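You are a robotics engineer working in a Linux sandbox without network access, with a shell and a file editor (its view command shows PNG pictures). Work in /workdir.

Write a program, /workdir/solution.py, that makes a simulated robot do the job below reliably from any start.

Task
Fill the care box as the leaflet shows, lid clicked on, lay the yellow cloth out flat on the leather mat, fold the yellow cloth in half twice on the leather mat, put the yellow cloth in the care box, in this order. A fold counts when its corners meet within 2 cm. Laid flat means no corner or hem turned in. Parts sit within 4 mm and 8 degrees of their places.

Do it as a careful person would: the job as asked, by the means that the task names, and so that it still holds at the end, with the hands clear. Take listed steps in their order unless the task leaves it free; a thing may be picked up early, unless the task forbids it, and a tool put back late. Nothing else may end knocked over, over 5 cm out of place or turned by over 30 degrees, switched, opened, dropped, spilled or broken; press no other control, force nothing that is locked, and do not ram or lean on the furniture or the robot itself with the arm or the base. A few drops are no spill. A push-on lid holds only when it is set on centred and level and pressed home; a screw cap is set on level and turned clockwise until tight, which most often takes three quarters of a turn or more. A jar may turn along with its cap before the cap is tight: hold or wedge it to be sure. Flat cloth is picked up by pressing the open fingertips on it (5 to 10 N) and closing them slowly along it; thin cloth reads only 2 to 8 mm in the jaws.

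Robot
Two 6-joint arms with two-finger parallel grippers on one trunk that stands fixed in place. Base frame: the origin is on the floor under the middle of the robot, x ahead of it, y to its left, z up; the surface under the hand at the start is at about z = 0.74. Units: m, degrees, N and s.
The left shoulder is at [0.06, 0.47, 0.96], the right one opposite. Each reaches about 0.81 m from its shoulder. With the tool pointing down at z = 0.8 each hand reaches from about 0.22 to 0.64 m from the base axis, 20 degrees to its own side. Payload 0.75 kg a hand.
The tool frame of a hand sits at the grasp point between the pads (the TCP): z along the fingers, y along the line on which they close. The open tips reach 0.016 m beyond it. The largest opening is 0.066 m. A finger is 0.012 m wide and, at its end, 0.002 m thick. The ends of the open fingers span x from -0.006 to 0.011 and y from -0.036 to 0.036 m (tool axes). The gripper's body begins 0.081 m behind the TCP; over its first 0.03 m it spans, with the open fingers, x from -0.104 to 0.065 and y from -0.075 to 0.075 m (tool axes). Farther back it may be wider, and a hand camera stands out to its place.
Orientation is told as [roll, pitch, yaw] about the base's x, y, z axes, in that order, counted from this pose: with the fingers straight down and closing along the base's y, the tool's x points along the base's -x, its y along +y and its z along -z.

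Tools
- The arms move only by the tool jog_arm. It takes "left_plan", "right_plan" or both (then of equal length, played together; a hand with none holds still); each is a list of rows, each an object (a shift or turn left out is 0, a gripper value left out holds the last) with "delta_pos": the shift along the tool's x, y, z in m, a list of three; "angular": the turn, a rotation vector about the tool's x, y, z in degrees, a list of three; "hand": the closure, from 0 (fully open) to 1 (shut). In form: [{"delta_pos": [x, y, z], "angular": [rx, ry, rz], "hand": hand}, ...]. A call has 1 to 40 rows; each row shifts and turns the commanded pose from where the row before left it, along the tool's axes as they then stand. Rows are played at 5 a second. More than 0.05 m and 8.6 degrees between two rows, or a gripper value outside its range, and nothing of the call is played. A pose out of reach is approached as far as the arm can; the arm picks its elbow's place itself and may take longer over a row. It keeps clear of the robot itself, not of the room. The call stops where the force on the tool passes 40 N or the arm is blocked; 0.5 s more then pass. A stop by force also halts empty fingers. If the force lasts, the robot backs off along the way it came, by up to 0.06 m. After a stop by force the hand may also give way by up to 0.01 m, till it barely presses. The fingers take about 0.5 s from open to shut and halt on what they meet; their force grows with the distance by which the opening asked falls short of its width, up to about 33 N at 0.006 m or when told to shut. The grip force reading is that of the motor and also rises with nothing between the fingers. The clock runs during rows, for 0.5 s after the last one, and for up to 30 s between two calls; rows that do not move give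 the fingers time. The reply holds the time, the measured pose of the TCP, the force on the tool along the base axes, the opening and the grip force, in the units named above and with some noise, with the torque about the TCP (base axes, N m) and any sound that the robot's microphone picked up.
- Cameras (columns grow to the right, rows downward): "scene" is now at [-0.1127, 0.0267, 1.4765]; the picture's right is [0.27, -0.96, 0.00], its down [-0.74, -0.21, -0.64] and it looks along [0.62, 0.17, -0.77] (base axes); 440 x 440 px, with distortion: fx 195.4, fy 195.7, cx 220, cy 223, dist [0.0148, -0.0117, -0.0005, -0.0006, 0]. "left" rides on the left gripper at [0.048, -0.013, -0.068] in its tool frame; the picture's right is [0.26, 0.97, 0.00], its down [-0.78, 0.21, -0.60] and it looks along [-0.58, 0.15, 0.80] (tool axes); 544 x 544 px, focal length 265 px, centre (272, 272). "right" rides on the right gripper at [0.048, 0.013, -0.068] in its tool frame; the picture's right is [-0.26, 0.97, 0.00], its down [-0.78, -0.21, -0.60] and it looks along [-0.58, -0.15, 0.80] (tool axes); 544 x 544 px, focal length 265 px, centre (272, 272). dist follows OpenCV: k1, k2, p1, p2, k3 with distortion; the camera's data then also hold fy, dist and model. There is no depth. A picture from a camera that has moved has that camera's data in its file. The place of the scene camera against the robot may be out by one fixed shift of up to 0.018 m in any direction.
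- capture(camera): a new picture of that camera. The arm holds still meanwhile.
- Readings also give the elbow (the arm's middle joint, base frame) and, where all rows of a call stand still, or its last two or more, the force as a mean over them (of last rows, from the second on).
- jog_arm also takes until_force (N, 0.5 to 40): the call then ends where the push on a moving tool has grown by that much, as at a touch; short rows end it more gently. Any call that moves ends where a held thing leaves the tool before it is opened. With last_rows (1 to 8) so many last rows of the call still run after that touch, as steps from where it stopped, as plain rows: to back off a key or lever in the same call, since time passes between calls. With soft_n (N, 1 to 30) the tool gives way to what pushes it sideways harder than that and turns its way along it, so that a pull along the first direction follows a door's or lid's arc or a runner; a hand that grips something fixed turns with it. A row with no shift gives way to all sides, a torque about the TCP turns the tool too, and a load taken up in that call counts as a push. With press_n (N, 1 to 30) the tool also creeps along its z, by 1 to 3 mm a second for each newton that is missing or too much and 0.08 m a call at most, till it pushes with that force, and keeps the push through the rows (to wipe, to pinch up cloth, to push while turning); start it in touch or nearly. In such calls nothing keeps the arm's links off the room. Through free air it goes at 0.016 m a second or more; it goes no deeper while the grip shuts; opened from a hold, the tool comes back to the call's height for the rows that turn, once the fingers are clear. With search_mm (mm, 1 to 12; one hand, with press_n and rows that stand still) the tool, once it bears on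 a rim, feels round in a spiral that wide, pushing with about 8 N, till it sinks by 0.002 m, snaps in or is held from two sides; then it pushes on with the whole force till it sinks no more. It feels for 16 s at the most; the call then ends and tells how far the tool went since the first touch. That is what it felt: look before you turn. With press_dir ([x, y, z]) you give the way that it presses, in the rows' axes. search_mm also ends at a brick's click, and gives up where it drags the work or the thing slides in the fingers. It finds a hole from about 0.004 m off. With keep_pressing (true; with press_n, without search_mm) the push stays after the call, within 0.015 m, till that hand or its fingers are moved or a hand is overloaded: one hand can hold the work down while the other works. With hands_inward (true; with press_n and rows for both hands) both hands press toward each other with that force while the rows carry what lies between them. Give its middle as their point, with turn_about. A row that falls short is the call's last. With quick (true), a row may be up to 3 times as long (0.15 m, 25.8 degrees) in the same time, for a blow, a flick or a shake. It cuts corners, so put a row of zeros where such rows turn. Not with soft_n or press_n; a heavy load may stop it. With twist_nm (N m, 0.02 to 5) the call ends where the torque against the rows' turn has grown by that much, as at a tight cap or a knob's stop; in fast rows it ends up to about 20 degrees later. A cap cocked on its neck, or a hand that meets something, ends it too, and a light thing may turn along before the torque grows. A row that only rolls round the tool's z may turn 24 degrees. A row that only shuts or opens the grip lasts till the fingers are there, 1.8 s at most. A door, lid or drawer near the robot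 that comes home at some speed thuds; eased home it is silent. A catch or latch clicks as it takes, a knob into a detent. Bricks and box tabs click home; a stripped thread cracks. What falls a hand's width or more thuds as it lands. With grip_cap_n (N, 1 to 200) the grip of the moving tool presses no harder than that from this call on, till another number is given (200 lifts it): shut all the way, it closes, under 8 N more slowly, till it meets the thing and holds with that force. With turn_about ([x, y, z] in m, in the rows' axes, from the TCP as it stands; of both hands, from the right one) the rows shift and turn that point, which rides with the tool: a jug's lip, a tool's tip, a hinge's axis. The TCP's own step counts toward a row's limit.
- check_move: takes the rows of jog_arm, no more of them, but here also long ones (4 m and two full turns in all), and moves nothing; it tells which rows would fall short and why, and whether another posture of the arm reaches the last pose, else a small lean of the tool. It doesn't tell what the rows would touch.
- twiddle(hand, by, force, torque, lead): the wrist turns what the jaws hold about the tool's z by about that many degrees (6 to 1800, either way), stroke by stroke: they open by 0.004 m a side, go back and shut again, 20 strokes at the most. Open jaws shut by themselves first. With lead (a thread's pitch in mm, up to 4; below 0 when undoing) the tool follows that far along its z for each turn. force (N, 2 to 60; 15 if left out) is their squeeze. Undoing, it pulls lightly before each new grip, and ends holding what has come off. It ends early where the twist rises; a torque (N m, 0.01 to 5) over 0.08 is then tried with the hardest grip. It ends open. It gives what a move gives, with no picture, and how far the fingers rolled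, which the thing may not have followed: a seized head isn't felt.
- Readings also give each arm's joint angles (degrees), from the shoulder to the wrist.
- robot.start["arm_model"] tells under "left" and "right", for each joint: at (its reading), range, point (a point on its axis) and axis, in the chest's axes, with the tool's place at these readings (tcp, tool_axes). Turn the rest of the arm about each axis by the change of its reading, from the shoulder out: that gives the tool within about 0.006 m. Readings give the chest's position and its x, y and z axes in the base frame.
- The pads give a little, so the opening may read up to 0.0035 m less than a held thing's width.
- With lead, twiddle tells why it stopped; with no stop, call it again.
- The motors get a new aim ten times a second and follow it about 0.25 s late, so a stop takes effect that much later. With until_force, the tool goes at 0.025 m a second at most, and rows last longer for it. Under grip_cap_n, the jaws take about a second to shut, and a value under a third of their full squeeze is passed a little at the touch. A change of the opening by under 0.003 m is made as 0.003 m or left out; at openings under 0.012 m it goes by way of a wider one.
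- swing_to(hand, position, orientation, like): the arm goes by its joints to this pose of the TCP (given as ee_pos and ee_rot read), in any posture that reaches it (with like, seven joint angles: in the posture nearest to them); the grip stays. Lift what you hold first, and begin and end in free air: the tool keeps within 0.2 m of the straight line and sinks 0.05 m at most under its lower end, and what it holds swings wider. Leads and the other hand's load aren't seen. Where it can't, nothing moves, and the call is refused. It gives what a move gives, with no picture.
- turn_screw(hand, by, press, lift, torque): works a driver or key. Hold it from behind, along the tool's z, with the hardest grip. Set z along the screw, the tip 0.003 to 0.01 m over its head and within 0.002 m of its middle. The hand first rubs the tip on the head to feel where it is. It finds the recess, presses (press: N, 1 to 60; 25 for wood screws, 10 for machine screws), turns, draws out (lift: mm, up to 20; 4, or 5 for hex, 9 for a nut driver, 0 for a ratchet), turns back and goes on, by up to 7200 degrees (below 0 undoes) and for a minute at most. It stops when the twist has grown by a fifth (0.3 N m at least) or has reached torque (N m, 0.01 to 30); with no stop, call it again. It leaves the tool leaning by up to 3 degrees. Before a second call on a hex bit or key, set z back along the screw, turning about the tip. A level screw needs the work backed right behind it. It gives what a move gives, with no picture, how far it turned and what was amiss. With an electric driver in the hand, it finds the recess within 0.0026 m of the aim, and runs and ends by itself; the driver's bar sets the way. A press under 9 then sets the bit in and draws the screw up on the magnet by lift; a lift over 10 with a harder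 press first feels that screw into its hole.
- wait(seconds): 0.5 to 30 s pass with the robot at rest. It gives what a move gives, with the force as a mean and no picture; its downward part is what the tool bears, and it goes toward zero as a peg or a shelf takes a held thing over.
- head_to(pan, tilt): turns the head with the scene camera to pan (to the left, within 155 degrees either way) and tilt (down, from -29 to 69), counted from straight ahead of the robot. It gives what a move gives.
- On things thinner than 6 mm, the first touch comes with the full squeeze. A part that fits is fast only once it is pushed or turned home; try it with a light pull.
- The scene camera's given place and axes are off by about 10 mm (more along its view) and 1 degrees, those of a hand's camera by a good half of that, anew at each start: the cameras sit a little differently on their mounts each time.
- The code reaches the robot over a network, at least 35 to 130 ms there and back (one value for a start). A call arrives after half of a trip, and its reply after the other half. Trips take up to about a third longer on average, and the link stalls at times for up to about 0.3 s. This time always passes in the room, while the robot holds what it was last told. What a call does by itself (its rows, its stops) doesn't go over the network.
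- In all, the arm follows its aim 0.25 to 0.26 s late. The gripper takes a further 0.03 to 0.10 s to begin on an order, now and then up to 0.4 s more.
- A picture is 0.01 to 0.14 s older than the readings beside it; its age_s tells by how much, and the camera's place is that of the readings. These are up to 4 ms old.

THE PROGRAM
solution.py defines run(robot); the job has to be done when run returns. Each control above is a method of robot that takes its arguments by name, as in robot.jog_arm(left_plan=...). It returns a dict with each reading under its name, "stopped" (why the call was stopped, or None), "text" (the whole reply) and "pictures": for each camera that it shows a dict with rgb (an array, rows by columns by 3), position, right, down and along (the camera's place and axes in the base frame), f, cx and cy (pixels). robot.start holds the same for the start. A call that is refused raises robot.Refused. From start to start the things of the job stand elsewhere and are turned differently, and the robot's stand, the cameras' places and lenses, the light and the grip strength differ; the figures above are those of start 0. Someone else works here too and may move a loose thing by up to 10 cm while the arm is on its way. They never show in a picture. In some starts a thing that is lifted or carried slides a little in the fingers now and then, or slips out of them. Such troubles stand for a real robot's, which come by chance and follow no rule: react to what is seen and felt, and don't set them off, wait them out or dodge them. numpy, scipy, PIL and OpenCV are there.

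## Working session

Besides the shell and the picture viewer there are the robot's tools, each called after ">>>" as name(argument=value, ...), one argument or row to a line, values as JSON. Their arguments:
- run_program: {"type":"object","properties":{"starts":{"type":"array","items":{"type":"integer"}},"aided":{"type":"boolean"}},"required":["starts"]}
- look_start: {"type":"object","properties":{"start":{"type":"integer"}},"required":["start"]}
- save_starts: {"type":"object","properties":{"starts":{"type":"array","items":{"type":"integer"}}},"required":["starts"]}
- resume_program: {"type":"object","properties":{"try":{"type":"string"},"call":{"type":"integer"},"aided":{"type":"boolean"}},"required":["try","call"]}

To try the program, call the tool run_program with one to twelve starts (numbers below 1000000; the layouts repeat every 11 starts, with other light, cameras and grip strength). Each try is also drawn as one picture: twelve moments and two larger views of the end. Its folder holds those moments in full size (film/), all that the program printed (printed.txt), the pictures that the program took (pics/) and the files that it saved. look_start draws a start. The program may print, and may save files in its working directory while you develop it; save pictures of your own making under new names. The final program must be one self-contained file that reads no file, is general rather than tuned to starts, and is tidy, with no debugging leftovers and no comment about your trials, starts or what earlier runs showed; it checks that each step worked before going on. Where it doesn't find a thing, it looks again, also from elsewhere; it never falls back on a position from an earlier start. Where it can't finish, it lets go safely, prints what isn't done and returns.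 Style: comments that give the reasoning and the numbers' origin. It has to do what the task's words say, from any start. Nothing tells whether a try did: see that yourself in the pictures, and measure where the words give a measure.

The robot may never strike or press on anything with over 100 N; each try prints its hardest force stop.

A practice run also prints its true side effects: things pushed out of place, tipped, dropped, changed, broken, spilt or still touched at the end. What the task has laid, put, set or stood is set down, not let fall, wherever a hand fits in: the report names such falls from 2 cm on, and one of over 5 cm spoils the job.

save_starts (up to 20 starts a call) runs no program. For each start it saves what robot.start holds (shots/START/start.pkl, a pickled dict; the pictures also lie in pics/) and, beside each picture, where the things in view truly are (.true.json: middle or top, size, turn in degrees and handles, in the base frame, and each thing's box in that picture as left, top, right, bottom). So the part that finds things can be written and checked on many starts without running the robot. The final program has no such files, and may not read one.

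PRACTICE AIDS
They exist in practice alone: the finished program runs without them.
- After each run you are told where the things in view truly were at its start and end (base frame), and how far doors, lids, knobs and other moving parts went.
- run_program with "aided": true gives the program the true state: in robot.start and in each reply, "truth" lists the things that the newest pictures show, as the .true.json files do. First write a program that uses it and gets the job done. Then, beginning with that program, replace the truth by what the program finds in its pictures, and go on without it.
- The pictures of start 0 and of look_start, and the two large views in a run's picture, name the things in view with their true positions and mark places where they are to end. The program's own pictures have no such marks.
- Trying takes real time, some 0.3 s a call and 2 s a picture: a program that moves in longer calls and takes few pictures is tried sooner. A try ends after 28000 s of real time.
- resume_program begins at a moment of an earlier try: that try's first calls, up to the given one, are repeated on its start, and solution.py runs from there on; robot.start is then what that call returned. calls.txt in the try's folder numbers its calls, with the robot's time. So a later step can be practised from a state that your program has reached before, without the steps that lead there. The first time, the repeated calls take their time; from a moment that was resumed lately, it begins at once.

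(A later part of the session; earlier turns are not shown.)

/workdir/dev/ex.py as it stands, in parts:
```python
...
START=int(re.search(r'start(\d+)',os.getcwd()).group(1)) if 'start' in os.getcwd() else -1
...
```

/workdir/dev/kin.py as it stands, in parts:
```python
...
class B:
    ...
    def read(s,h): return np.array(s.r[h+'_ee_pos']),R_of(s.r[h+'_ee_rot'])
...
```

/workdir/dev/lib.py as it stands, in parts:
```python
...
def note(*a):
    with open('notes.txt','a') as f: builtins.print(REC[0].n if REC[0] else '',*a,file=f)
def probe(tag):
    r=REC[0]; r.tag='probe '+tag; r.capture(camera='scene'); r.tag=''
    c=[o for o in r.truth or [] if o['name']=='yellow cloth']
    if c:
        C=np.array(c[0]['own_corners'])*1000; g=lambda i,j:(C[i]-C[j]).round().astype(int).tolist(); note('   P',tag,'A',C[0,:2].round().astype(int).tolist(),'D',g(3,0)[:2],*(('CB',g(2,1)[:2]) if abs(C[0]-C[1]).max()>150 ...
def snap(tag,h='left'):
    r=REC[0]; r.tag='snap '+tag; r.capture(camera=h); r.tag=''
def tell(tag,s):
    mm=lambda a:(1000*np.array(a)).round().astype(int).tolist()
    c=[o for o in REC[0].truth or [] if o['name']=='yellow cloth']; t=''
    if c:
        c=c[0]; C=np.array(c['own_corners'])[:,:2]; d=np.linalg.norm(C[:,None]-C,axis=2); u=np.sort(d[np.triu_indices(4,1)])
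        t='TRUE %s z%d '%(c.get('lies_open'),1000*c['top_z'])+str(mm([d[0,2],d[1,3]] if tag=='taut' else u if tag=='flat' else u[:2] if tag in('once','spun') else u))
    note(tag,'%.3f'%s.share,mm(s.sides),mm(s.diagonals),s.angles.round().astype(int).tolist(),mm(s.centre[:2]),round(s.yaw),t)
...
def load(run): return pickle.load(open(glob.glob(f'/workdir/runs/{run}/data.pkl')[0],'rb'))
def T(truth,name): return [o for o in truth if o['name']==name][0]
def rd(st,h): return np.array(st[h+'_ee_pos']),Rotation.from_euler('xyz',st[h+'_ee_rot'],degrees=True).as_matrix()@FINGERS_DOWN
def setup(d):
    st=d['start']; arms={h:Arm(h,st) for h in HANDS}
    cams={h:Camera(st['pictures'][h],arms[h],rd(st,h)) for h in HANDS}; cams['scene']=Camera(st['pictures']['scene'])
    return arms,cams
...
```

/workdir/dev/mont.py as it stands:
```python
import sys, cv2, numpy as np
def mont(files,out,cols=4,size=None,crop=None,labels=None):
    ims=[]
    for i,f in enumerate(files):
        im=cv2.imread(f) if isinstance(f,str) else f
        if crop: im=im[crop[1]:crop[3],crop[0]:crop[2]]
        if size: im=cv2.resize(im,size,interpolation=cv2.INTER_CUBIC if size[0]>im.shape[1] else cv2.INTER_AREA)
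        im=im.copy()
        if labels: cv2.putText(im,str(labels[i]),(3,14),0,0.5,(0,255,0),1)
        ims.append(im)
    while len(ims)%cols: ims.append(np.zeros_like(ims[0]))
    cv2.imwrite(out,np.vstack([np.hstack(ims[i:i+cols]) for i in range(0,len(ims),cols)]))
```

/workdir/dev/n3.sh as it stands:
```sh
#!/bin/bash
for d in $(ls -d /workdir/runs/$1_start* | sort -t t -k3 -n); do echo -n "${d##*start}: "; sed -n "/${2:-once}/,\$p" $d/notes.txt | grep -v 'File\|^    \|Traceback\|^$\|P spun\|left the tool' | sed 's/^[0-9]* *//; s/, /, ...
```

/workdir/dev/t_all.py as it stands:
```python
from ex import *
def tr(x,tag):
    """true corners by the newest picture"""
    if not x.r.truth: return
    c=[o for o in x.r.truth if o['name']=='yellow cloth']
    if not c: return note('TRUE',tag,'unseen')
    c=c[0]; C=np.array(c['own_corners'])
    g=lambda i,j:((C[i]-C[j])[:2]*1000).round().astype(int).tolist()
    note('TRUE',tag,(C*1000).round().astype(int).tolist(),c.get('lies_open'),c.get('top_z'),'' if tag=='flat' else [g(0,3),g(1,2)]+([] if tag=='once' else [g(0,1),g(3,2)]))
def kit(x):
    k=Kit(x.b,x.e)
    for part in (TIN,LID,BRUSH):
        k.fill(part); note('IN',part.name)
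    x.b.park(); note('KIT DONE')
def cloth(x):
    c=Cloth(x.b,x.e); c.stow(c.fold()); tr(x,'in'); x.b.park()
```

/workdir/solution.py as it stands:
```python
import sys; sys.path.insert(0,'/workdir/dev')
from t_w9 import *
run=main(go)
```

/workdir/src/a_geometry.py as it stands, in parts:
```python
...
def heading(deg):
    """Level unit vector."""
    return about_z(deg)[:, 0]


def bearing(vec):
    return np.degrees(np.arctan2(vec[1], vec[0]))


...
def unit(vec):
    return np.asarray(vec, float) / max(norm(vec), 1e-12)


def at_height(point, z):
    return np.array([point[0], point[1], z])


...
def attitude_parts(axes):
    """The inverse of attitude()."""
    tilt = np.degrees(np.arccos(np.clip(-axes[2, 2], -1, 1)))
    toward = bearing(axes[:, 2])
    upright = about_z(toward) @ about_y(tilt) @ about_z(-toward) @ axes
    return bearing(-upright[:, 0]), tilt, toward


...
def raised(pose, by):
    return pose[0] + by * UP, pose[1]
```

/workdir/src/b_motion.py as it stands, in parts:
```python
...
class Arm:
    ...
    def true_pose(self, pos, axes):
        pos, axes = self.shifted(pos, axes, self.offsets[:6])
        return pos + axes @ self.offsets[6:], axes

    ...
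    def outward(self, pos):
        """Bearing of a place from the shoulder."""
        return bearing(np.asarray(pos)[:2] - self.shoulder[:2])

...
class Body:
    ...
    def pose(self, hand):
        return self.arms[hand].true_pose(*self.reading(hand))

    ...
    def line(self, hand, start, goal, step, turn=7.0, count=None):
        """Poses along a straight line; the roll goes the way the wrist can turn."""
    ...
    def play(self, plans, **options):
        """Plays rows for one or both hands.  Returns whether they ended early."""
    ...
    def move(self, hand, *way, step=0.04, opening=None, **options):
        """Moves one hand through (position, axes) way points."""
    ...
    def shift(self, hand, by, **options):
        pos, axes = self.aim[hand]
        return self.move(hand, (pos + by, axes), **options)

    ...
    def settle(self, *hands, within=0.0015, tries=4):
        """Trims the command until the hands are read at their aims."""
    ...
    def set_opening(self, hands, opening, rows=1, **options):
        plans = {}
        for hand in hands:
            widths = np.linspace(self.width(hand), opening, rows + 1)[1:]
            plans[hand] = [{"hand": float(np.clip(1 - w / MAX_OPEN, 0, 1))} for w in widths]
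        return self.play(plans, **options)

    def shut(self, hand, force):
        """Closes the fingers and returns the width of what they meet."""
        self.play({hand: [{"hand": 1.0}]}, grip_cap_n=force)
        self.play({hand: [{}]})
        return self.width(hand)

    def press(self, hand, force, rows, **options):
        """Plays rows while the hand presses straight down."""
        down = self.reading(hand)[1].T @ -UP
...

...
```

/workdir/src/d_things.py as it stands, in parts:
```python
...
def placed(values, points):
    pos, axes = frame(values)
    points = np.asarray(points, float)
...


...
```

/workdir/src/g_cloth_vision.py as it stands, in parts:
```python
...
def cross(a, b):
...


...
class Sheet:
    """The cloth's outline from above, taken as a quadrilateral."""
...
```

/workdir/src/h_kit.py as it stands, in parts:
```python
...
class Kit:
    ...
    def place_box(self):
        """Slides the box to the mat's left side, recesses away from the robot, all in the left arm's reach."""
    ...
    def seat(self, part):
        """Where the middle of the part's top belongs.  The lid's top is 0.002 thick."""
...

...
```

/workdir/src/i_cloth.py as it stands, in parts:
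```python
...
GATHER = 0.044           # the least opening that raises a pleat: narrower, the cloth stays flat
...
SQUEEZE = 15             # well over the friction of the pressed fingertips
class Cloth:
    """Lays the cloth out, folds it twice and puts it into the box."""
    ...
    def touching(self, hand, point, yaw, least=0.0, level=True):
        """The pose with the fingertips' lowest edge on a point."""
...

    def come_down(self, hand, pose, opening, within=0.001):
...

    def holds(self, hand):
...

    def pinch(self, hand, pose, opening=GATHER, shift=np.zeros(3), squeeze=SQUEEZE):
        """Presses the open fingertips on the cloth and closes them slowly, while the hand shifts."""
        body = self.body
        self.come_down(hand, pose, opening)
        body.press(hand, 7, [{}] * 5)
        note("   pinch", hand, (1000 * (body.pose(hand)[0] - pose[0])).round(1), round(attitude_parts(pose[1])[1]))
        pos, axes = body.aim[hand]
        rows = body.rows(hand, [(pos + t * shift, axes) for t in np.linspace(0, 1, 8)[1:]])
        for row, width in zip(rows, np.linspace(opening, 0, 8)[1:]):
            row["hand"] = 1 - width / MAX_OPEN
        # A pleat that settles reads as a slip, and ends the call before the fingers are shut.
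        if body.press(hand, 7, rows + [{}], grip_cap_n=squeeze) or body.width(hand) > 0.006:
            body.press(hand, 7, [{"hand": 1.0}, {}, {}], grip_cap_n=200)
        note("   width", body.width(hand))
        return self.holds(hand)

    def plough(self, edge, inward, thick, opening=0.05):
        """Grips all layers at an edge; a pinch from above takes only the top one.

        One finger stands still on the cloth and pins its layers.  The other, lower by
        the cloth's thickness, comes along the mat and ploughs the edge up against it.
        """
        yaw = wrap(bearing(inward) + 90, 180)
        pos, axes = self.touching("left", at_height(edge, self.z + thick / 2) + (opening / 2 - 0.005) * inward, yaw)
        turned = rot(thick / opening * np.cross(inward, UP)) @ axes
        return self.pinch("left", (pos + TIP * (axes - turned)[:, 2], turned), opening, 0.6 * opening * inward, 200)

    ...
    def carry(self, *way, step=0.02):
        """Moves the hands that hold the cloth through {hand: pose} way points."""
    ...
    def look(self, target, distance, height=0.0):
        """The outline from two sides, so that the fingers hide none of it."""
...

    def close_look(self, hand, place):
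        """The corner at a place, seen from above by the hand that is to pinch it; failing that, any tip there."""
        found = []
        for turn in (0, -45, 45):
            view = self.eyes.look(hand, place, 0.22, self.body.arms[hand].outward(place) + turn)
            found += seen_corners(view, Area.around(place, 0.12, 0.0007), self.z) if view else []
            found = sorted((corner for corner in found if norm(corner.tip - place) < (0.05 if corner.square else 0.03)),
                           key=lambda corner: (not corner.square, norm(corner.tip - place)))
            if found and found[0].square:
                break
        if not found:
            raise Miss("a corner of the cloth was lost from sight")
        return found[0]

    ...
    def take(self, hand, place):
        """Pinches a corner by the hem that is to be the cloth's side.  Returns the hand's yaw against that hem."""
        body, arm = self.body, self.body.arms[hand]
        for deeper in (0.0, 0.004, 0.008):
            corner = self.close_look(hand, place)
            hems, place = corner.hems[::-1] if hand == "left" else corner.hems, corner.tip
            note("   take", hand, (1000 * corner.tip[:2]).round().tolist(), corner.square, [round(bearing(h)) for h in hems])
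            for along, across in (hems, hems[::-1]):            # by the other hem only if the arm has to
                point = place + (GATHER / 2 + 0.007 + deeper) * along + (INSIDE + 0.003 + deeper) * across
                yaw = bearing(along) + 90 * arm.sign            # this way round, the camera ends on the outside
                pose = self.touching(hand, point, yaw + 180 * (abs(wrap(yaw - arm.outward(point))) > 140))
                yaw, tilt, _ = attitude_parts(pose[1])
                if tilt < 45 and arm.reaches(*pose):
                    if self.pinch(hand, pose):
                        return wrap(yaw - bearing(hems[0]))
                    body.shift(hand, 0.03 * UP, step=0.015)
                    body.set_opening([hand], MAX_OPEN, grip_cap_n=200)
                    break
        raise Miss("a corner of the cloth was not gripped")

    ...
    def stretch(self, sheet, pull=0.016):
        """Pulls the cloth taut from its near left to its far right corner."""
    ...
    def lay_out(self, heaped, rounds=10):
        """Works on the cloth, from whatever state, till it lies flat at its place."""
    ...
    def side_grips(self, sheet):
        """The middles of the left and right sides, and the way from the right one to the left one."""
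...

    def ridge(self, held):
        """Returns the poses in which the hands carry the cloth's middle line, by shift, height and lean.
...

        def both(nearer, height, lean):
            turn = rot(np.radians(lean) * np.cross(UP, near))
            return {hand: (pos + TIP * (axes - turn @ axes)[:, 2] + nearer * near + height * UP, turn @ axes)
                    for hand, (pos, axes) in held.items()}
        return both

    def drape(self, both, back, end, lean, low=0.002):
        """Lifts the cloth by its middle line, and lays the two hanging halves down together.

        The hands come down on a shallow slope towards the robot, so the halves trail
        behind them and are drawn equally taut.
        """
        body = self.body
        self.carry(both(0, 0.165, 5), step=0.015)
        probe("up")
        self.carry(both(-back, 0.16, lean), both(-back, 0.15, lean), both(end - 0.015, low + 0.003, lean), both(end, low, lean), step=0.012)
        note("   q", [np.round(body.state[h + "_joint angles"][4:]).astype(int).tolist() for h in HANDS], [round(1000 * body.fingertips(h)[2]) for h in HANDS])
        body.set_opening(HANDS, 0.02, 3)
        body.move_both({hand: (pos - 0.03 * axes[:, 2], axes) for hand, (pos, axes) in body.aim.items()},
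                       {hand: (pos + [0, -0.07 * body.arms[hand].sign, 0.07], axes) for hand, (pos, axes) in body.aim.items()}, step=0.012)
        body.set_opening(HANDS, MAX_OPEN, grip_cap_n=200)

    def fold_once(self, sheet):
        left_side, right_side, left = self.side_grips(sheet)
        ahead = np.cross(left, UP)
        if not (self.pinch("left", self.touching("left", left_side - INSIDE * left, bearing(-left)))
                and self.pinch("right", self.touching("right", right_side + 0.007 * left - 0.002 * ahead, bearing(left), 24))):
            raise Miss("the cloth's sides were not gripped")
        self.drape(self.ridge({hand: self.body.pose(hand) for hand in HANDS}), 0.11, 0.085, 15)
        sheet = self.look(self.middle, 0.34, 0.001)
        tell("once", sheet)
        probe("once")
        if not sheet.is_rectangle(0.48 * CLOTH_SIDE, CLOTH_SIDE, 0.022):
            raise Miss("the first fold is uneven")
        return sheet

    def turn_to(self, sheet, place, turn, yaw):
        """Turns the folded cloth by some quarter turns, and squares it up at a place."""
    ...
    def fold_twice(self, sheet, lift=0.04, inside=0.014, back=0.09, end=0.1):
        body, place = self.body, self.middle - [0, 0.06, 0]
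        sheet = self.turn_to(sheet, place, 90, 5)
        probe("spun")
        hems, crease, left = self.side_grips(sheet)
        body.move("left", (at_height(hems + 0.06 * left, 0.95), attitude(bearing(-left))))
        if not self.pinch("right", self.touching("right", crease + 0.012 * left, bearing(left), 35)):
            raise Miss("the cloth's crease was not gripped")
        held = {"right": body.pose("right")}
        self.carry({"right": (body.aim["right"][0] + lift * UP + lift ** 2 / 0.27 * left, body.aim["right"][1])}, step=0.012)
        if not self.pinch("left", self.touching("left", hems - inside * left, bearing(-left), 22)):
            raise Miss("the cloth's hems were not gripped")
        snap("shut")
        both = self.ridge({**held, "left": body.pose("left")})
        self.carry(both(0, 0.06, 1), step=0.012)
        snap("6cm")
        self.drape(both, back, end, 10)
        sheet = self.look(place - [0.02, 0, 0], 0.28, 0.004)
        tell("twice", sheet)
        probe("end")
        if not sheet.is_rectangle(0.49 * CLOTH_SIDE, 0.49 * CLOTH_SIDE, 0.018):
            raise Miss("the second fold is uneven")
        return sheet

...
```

View /workdir/dev/m.png

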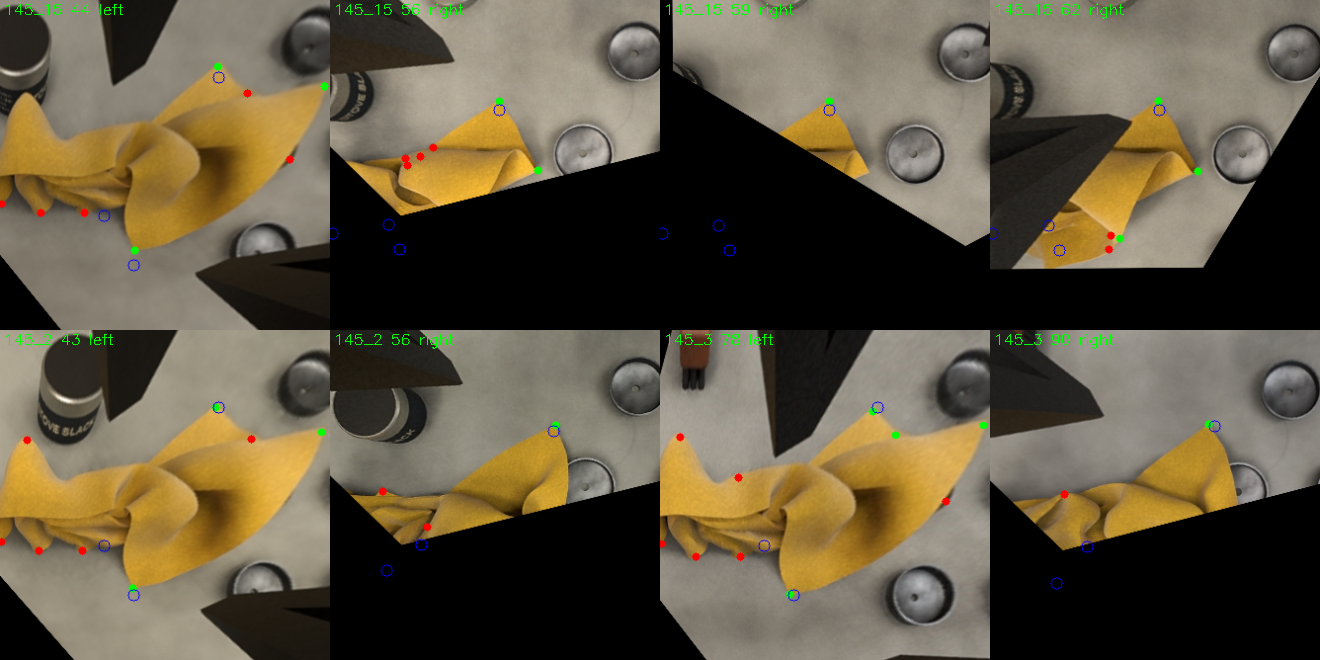

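```bash
cd /workdir; for d in runs/145_start{0,1,2,3,4,5,6,8,9,10}; do sed -n '/taut/,$p' $d/notes.txt | grep "pinch\|width" | grep -v File | sed 's/^[0-9]* *//; s/pinch //; s/width 0.0*/w/; s/  */ /g' | tr '\n' ' '; echo; done; cat dev/k4.py | head -30
```

```text
left [ 5. -0.6 1.8] 0 w18 right [4.1 4. 0.4] 24 w35 right [ 2.4 3.2 -0.4] 35 w25 if not self.pinch("left", self.touching("left", hems - inside * left, bearing(-left), 22)): 
left [ 0.7 -0.3 0.6] 0 w18 right [3.6 3.7 0.5] 25 w2 right [ 2.7 3.6 -0.2] 35 w28 left [ 2.3 -2.6 1. ] 22 w24 
left [ 1.5 -0.1 0.9] 0 w21 right [3.5 4.2 0.2] 24 w21 right [ 3.5 3.1 -0.4] 35 w29 left [ 3.1 -2.4 0.8] 22 w21 
left [ 1.3 -1.4 0.3] 0 w23 right [2. 3.6 2. ] 24 w19 right [0.5 3. 1.3] 35 w23 left [ 5.4 -2.9 1.9] 22 w19 
left [ 0.5 -0. 0.4] 0 w2 right [1.6 4. 1. ] 27 w2 if not self.pinch("right", self.touching("right", crease + 0.012 * left, bearing(left), 35)): 
left [-0.1 -0.6 0.7] 0 w18 right [2.2 3.8 1.6] 24 w22 right [1.5 4.7 1.6] 43 w18 left [ 4.9 -0. 1.3] 22 w22 
left [ 1. -0.6 0.8] 0 w18 right [ 2.6 2.8 -0.3] 24 w2 right [-0.2 1.9 -0.7] 35 w29 left [ 3.9 -2. 0.3] 22 w2 
left [ 4.1 -1.2 0.5] 0 w 
left [ 1.3 -1.3 1.1] 0 w17 right [3.8 1.7 0.8] 24 w2 right [3.8 4. 0.1] 35 w27 left [ 0.8 -2.8 0.7] 22 w34 
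left [ 2.5 -1.8 0.3] 0 w21 right [1.6 2.2 1.2] 24 w2 right [1.9 2.4 0.5] 35 w27 left [ 1.2 -1.8 0.2] 22 w2 
import sys,re; sys.path.insert(0,'/workdir/dev')
from lib import *
for r in [q for a in sys.argv[1].split(',') for q in sorted(glob.glob(f'/workdir/runs/{a}_*'))]:
    n=r.split('/')[-1]; d,V=views(n); tags=[p['tag'] for p in d['pics']]; s=int(n.split('start')[1])
    if 'snap shut' not in tags: continue
    arms,_=setup(d); arms['left'].offsets=d['cal']['off']['left']; m=d['cal']['mat']
    C=lambda t:np.array([placed(m,np.array(c)-[0.455,0.195+0.05*(s%11==8),0.742]) for c in T(d['pics'][tags.index(t)]['truth'],'yellow cloth')['own_corners']])*1000
    a=C('probe spun'); u=unit(a[1]-a[0]+a[2]-a[3]); left=unit(np.cross(UP,u))
    n0=d['pics'][tags.index('probe spun')]['n']
    L=[l for l in d['log'] if l['h']=='left' and 'press_n' in l['o'] and l['n']>n0]
    p,R=arms['left'].true_pose(*L[0]['read']); t=1000*(p+TIP*R[:,2])
    w=re.findall(r'pinch left.*\n(?:.*STOP.*\n)?.*width ([\d.]+)',open(r+'/notes.txt').read())[-1]
    up=C('probe up') if 'probe up' in tags else a*0
    print(n,'top %.0f low %.0f inside %.0f roll %.1f'%((t-(a[0]+a[1])/2)@u,(t-(a[2]+a[3])/2)@u,-(t-(a[0]+a[1])/2)@left,np.degrees(R[2,1])),'w',w,'up DA %.0f CB %.0f'%(norm(up[3]-up[0]),norm(up[2]-up[1])))
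```

```bash
cd /workdir; python3 dev/k4.py 145,143,144,146 2>&1 | cut -c1-110; cat dev/f1.py; python3 dev/f1.py 145 2>&1 | cut -c1-160
```

```text
145_start1 top 2 low 4 inside 22 roll 0.1 w 0.0024 up DA 7 CB 46
145_start10 top 0 low 3 inside 19 roll 0.1 w 0.002 up DA 7 CB 19
145_start2 top 3 low -4 inside 21 roll 0.1 w 0.0021 up DA 8 CB 34
145_start3 top 8 low 18 inside 13 roll 0.9 w 0.0019 up DA 5 CB 59
145_start5 top 1 low 9 inside 16 roll 0.4 w 0.0022 up DA 6 CB 41
145_start6 top 6 low 4 inside 20 roll 0.4 w 0.002 up DA 7 CB 28
145_start9 top 1 low 2 inside 20 roll 0.7 w 0.0034 up DA 10 CB 59
143_start5 top 2 low 5 inside 17 roll 0.3 w 0.0025 up DA 14 CB 8
144_start9 top 0 low 2 inside 17 roll 0.3 w 0.0031 up DA 22 CB 15
146_start5 top 2 low 5 inside 24 roll 0.1 w 0.0029 up DA 5 CB 23
"""true pinch places of fold 1 against its result"""
import sys,re; sys.path.insert(0,'/workdir/dev')
from lib import *
out=[]
for r in [q for a in sys.argv[1].split(',') for q in sorted(glob.glob(f'/workdir/runs/{a}_*'))]:
    try: L=open(r+'/notes.txt').read().split('\n')
    except: continue
    on=[k for k,l in enumerate(L) if re.match(r'\d+ once ',l)]
    if not on: continue
    k=on[0]; n1=int(L[k].split()[0]); n0=[int(l.split()[0]) for l in L[:k] if re.match(r'\d+ flat ',l)]
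    if not n0: continue
    n0=n0[-1]; name=r.split('/')[-1]; d=load(name); start=int(name.split('start')[1]); m=d['cal']['mat']; arms,_=setup(d)
    for h in HANDS: arms[h].offsets=d['cal']['off'][h]
    def C(n):
        p=[p for p in d['pics'] if p['n']<=n and p['truth'] and any(o['name']=='yellow cloth' for o in p['truth'])][-1]; t=T(p['truth'],'yellow cloth')
        return np.array([placed(m,np.array(c)-[0.455,0.195+0.05*(start%11==8),0.742]) for c in t['own_corners']]),t['top_z']
    F,_=C(n0); O,z=C(n1); ah=unit(F[0]+F[1]-F[2]-F[3]); lf=np.cross(UP,ah); res=[]
    for h,(i,j) in (('left',(0,3)),('right',(1,2))):
        ls=[l for l in d['log'] if l['h']==h and n0<l['n']<n1 and 'press_n' in l['o']]
        for l in (ls[0],ls[-1]):
            p,A=arms[h].true_pose(*l['read']); q=p+A@PAD-(F[i]+F[j])/2; res+=[q@ah]
        res+=[q@lf]
    g=lambda i,j:[(O[i]-O[j])@ah,(O[i]-O[j])@lf]
    out.append((res[4],name,(1000*np.array(res)).round(1),(1000*np.array(g(3,0)+g(2,1))).round().astype(int),round(1000*z),round(1000*norm(F[1]-F[2]))))
for o in sorted(out,key=lambda o:o[0]): print(o[1].replace('start',''),o[2][:3],o[2][3:],o[3],o[4],o[5])
145_5 [-113.1   -2.5  -15.3] [83.9 23.5 19.7] [-8  7 16 11] 763 286
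145_6 [-115.2   -3.7  -16. ] [81.9 26.9 18.5] [-2 -2  1 -5] 756 283
145_4 [-113.    -4.9  -22.6] [79.  27.5 12.7] [-5  7  0  4] 755 283
145_10 [-112.6    3.   -23.3] [79.9 27.6 15.5] [-5  3  0  3] 755 286
145_3 [-115.1    3.7  -20.9] [82.  29.1 17.8] [ -2   2 -64  15] 766 282
145_9 [-113.4    4.2  -22.4] [83.1 30.  14.4] [-5  2 -3 -1] 759 284
145_0 [-115.1    4.3  -22.9] [82.2 30.4 15.5] [-77 -14 -12   2] 768 285
145_1 [-114.4    3.1  -18.4] [81.3 31.  17.7] [-6  3  3  0] 754 283
145_2 [-113.4   -5.1  -25.9] [77.8 31.7 10.6] [ -2  -5 -15 -10] 757 286
```

```bash
cd /workdir; cat > dev/f4.py <<'EOF'
import sys; sys.path.insert(0,'/workdir/dev')
from lib import *
for r in [q for a in sys.argv[1].split(',') for q in sorted(glob.glob(f'/workdir/runs/{a}'+('' if '_' in a else '_*')))]:
    n=r.split('/')[-1]; d=load(n); arms,_=setup(d); m=d['cal']['mat']; s=int(n.split('start')[1])
    for h in HANDS: arms[h].offsets=d['cal']['off'][h]
    for p in d['pics']:
        if p['tag']=='probe up':
            t=[(lambda q:q[0]+TIP*q[1][:,2])(arms[h].true_pose(*rd(p['state'],h))) for h in HANDS]; C=np.array([placed(m,np.array(c)-[0.455,0.195+0.05*(s%11==8),0.742]) for c in T(p['truth'],'yellow cloth')['own_corners']])
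            mid=(t[0]+t[1])/2; l=unit(at_height(t[0]-t[1],0)); a=np.cross(l,UP)
            print(n[4:].replace('start',''),'tips z',[round(1000*(q[2]-0.743)) for q in t],'drop',(1000*(mid[2]-C[:,2])).round().astype(int),'ahead',(1000*(C-mid)@a).round().astype(int),'left',(1000*(C-mid)@l).round().astype(int))
EOF
python3 dev/f4.py 145,143,144,146
```

```text
0 tips z [159, 151] drop [130 118 139 126] ahead [ -9 -10 -29 -10] left [ 144 -146 -147  140]
1 tips z [159, 151] drop [131 129 137 129] ahead [  4  11 -34  -1] left [ 147 -144 -138  151]
1 tips z [171, 170] drop [130 122 128 136] ahead [ 0 19 20 -2] left [82 79 85 72]
10 tips z [158, 152] drop [131 137 141 127] ahead [ 6 17 -1  2] left [ 147 -141 -139  151]
10 tips z [167, 155] drop [125 123 161 161] ahead [ -4  17  32 -33] left [90 79 33 36]
2 tips z [159, 151] drop [129 136 124 129] ahead [ 3 23 -8 -3] left [ 149 -142 -151  144]
2 tips z [173, 168] drop [118 127 171 171] ahead [  5   5   8 -24] left [88 73 19 26]
3 tips z [155, 151] drop [132 125 125 130] ahead [  1   1 -57   2] left [ 146 -146 -138  150]
3 tips z [172, 171] drop [138 135 173 171] ahead [ -9   4   5 -20] left [71 61 -7 36]
4 tips z [158, 156] drop [131 132 136 129] ahead [13 23 -9  9] left [ 146 -141 -137  151]
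5 tips z [156, 153] drop [133 117 140 129] ahead [  5  14 -20   5] left [ 142 -151 -145  147]
5 tips z [171, 170] drop [131 134 172 172] ahead [ -6   8  41 -46] left [ 75  47 -27 -22]
6 tips z [159, 152] drop [130 134 141 126] ahead [ 0 23 -4 -4] left [ 148 -142 -142  152]
6 tips z [169, 171] drop [136 120 170 169] ahead [  0   6  -1 -20] left [72 66 28 30]
9 tips z [157, 149] drop [130 123 135 125] ahead [ 10  41 -17   8] left [ 141 -144 -141  149]
9 tips z [172, 171] drop [117 128 134 135] ahead [-13  19  18  -5] left [89 59 65 72]
5 tips z [168, 172] drop [135 124 131 139] ahead [ 0 30 30 -4] left [78 72 76 65]
9 tips z [169, 171] drop [117 126 133 125] ahead [ 5 23 23 -4] left [85 59 72 67]
5 tips z [167, 172] drop [121 117 126 124] ahead [-24   5  -2 -27] left [64 43 63 60]
```

```bash
cd /workdir; python3 - <<'EOF'
p='src/i_cloth.py'; s=open(p).read()
s=s.replace("< (0.05 if corner.square else 0.03)","< (0.075 if corner.square else 0.03)")
a=s.index('    def pinch(self'); b=s.index('    def plough')
s=s[:a]+'''    def seat(self, hand, pose, opening, within, force=7):
        """Presses the open fingertips on the cloth; again, if the joints give way along their closing line."""
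        body, aim = self.body, pose
        for _ in range(3):
            self.come_down(hand, aim, opening)
            body.press(hand, force, [{}] * 5)
            miss = at_height(body.pose(hand)[0] - pose[0], 0)
            if abs(miss @ pose[1][:, 1]) < within:
                break
            aim = aim[0] - miss, aim[1]
        note("   pinch", hand, (1000 * (body.pose(hand)[0] - pose[0])).round(1), round(attitude_parts(pose[1])[1]), _)

    def pinch(self, hand, pose, opening=GATHER, shift=np.zeros(3), squeeze=SQUEEZE, within=0.0013, force=7):
        """Presses the open fingertips on the cloth and closes them slowly, while the hand shifts."""
        body = self.body
        self.seat(hand, pose, opening, within, force)
        pos, axes = body.aim[hand]
        rows = body.rows(hand, [(pos + t * shift, axes) for t in np.linspace(0, 1, 8)[1:]])
        for row, width in zip(rows, np.linspace(opening, 0, 8)[1:]):
            row["hand"] = 1 - width / MAX_OPEN
        # A pleat that settles reads as a slip, and ends the call before the fingers are shut.
        if body.press(hand, force, rows + [{}], grip_cap_n=squeeze) or body.width(hand) > 0.006:
            body.press(hand, force, [{"hand": 1.0}, {}, {}], grip_cap_n=200)
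        note("   width", body.width(hand))
        return self.holds(hand)

'''+s[b:]
s=s.replace("if self.pinch(hand, pose):\n                        return wrap","if self.pinch(hand, pose, within=0.004):\n                        return wrap")
a=s.index('        def both(nearer, height, lean):'); b=s.index('        note("   q"')
s=s[:a]+'''        def both(nearer, height, lean):
            poses = {}
            for hand, (pos, axes) in held.items():
                arm, tips = self.body.arms[hand], pos + TIP * axes[:, 2] + nearer * near + height * UP
                axes = rot(np.radians(lean) * np.cross(UP, near)) @ axes
                for _ in range(20):             # leant back towards the shoulder as far as the reach asks
                    if arm.stretch(tips - TIP * axes[:, 2], axes) > arm.REACH:
                        axes = rot(np.radians(1) * np.cross(heading(arm.outward(tips)), UP)) @ axes
                poses[hand] = tips - TIP * axes[:, 2], axes
            return poses
        return both

    def drape(self, both, back, lean):
        """Lifts the cloth by its middle line, and lays the two hanging halves down together.

        The halves hang 0.13 m low.  The hands first drag their mere ends towards the robot, which
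        turns both the same way, and then come down on a curve that keeps them taut.
        """
        body = self.body
        self.carry(both(0, 0.16, 5), step=0.015)
        probe("up")
        self.carry(both(-back, 0.155, lean), step=0.015)
        body.settle(*HANDS, within=0.004, tries=2)
        self.carry(*(both(nearer - back, height, lean) for nearer, height in (
            (0, 0.128), (0.045, 0.118), (0.11, 0.098), (0.16, 0.06), (0.195, 0.012), (0.215, 0.002))), step=0.012)
'''+s[b:]
s=s.replace("for hand in HANDS}), 0.11, 0.085, 15)","for hand in HANDS}), 0.1, 15)")
s=s.replace("self.drape(both, back, end, 10)","self.drape(both, 0.1, 10)")
open(p,'w').write(s)
EOF
cat > dev/t_x1.py <<'EOF'
from t_all import *
def rise(b,hand,by=0.001):
    z0=b.pose(hand)[0][2]; b.move(hand,raised(b.aim[hand],0.007),step=0.01); k=0
    while b.pose(hand)[0][2]<z0+by and k<5: b.move(hand,raised(b.aim[hand],0.002),step=0.01); k+=1
    return round(1000*(b.pose(hand)[0][2]-z0),1)
def hempinch2(c,hems,left,ins,stop,force=7,op=44,tag=''):
    b=c.body; pose=c.touching('left',hems-ins/1000*left,bearing(-left),22); r=None
    if not stop: c.pinch('left',pose,op/1000,force=force)
    else:
        c.seat('left',pose,op/1000,0.0013,force)
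        b.press('left',force,[{'hand':float(1-w/66)} for w in np.linspace(op,stop,6)[1:]]+[{}],grip_cap_n=200); snap('g'+tag)
        r=rise(b,'left')
        if b.set_opening(['left'],0.0,3,grip_cap_n=SQUEEZE) or b.width('left')>0.006: b.play({'left':[{'hand':1.0},{},{}]},grip_cap_n=200)
    snap('s'+tag); w=b.width('left'); note('HEM',ins,stop,force,op,'r',r,'w',w); return w
def undo(c):
    b=c.body; b.set_opening(['left'],0.008,1,grip_cap_n=200); b.press('left',6,[{}]*4)
    b.press('left',5,[{'hand':float(1-w/66)} for w in np.linspace(8,48,6)[1:]]+[{}]); b.shift('left',0.025*UP,step=0.012)
VAR=[(12,16,7),(12,0,3),(24,18,7),(12,24,7)]
def fold2(c,s,i):
    b,place=c.body,c.middle-[0,0.06,0]
    s=c.turn_to(s,place,90,-3); probe('spun'); hems,crease,left=c.side_grips(s)
    for k in range(3):
        w=hempinch2(c,hems,left,*VAR[(i+k)%4],tag=str(k))
        if 0.00235<w<0.006 or k==2: break
        undo(c); probe('undone')
    for ins in (0.012,0.016):
        if c.pinch('right',c.touching('right',crease+ins*left,bearing(left),35)): break
    both=c.ridge({h:b.pose(h) for h in HANDS}); c.carry(both(0,0.06,1),step=0.012); snap('6cm')
    c.drape(both,0.1,10); s=c.look(place-[0.03,0,0],0.28,0.004); tell('twice',s); probe('end')
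def go(x):
    c=Cloth(x.b,x.e); i=[0,1,2,3,5,6,8,9,10,11,12,16].index(START)
    Kit(x.b,x.e).place_box()
    s=c.lay_out(True,2)
    Sheet.is_rectangle=lambda *a:True
    fold2(c,c.fold_once(s),i)
EOF
sed -i 's/t_w9/t_x1/' solution.py; ls dev/cal
```

```text
0.pkl
1.pkl
10.pkl
15.pkl
2.pkl
3.pkl
4.pkl
5.pkl
6.pkl
7.pkl
8.pkl
9.pkl
```

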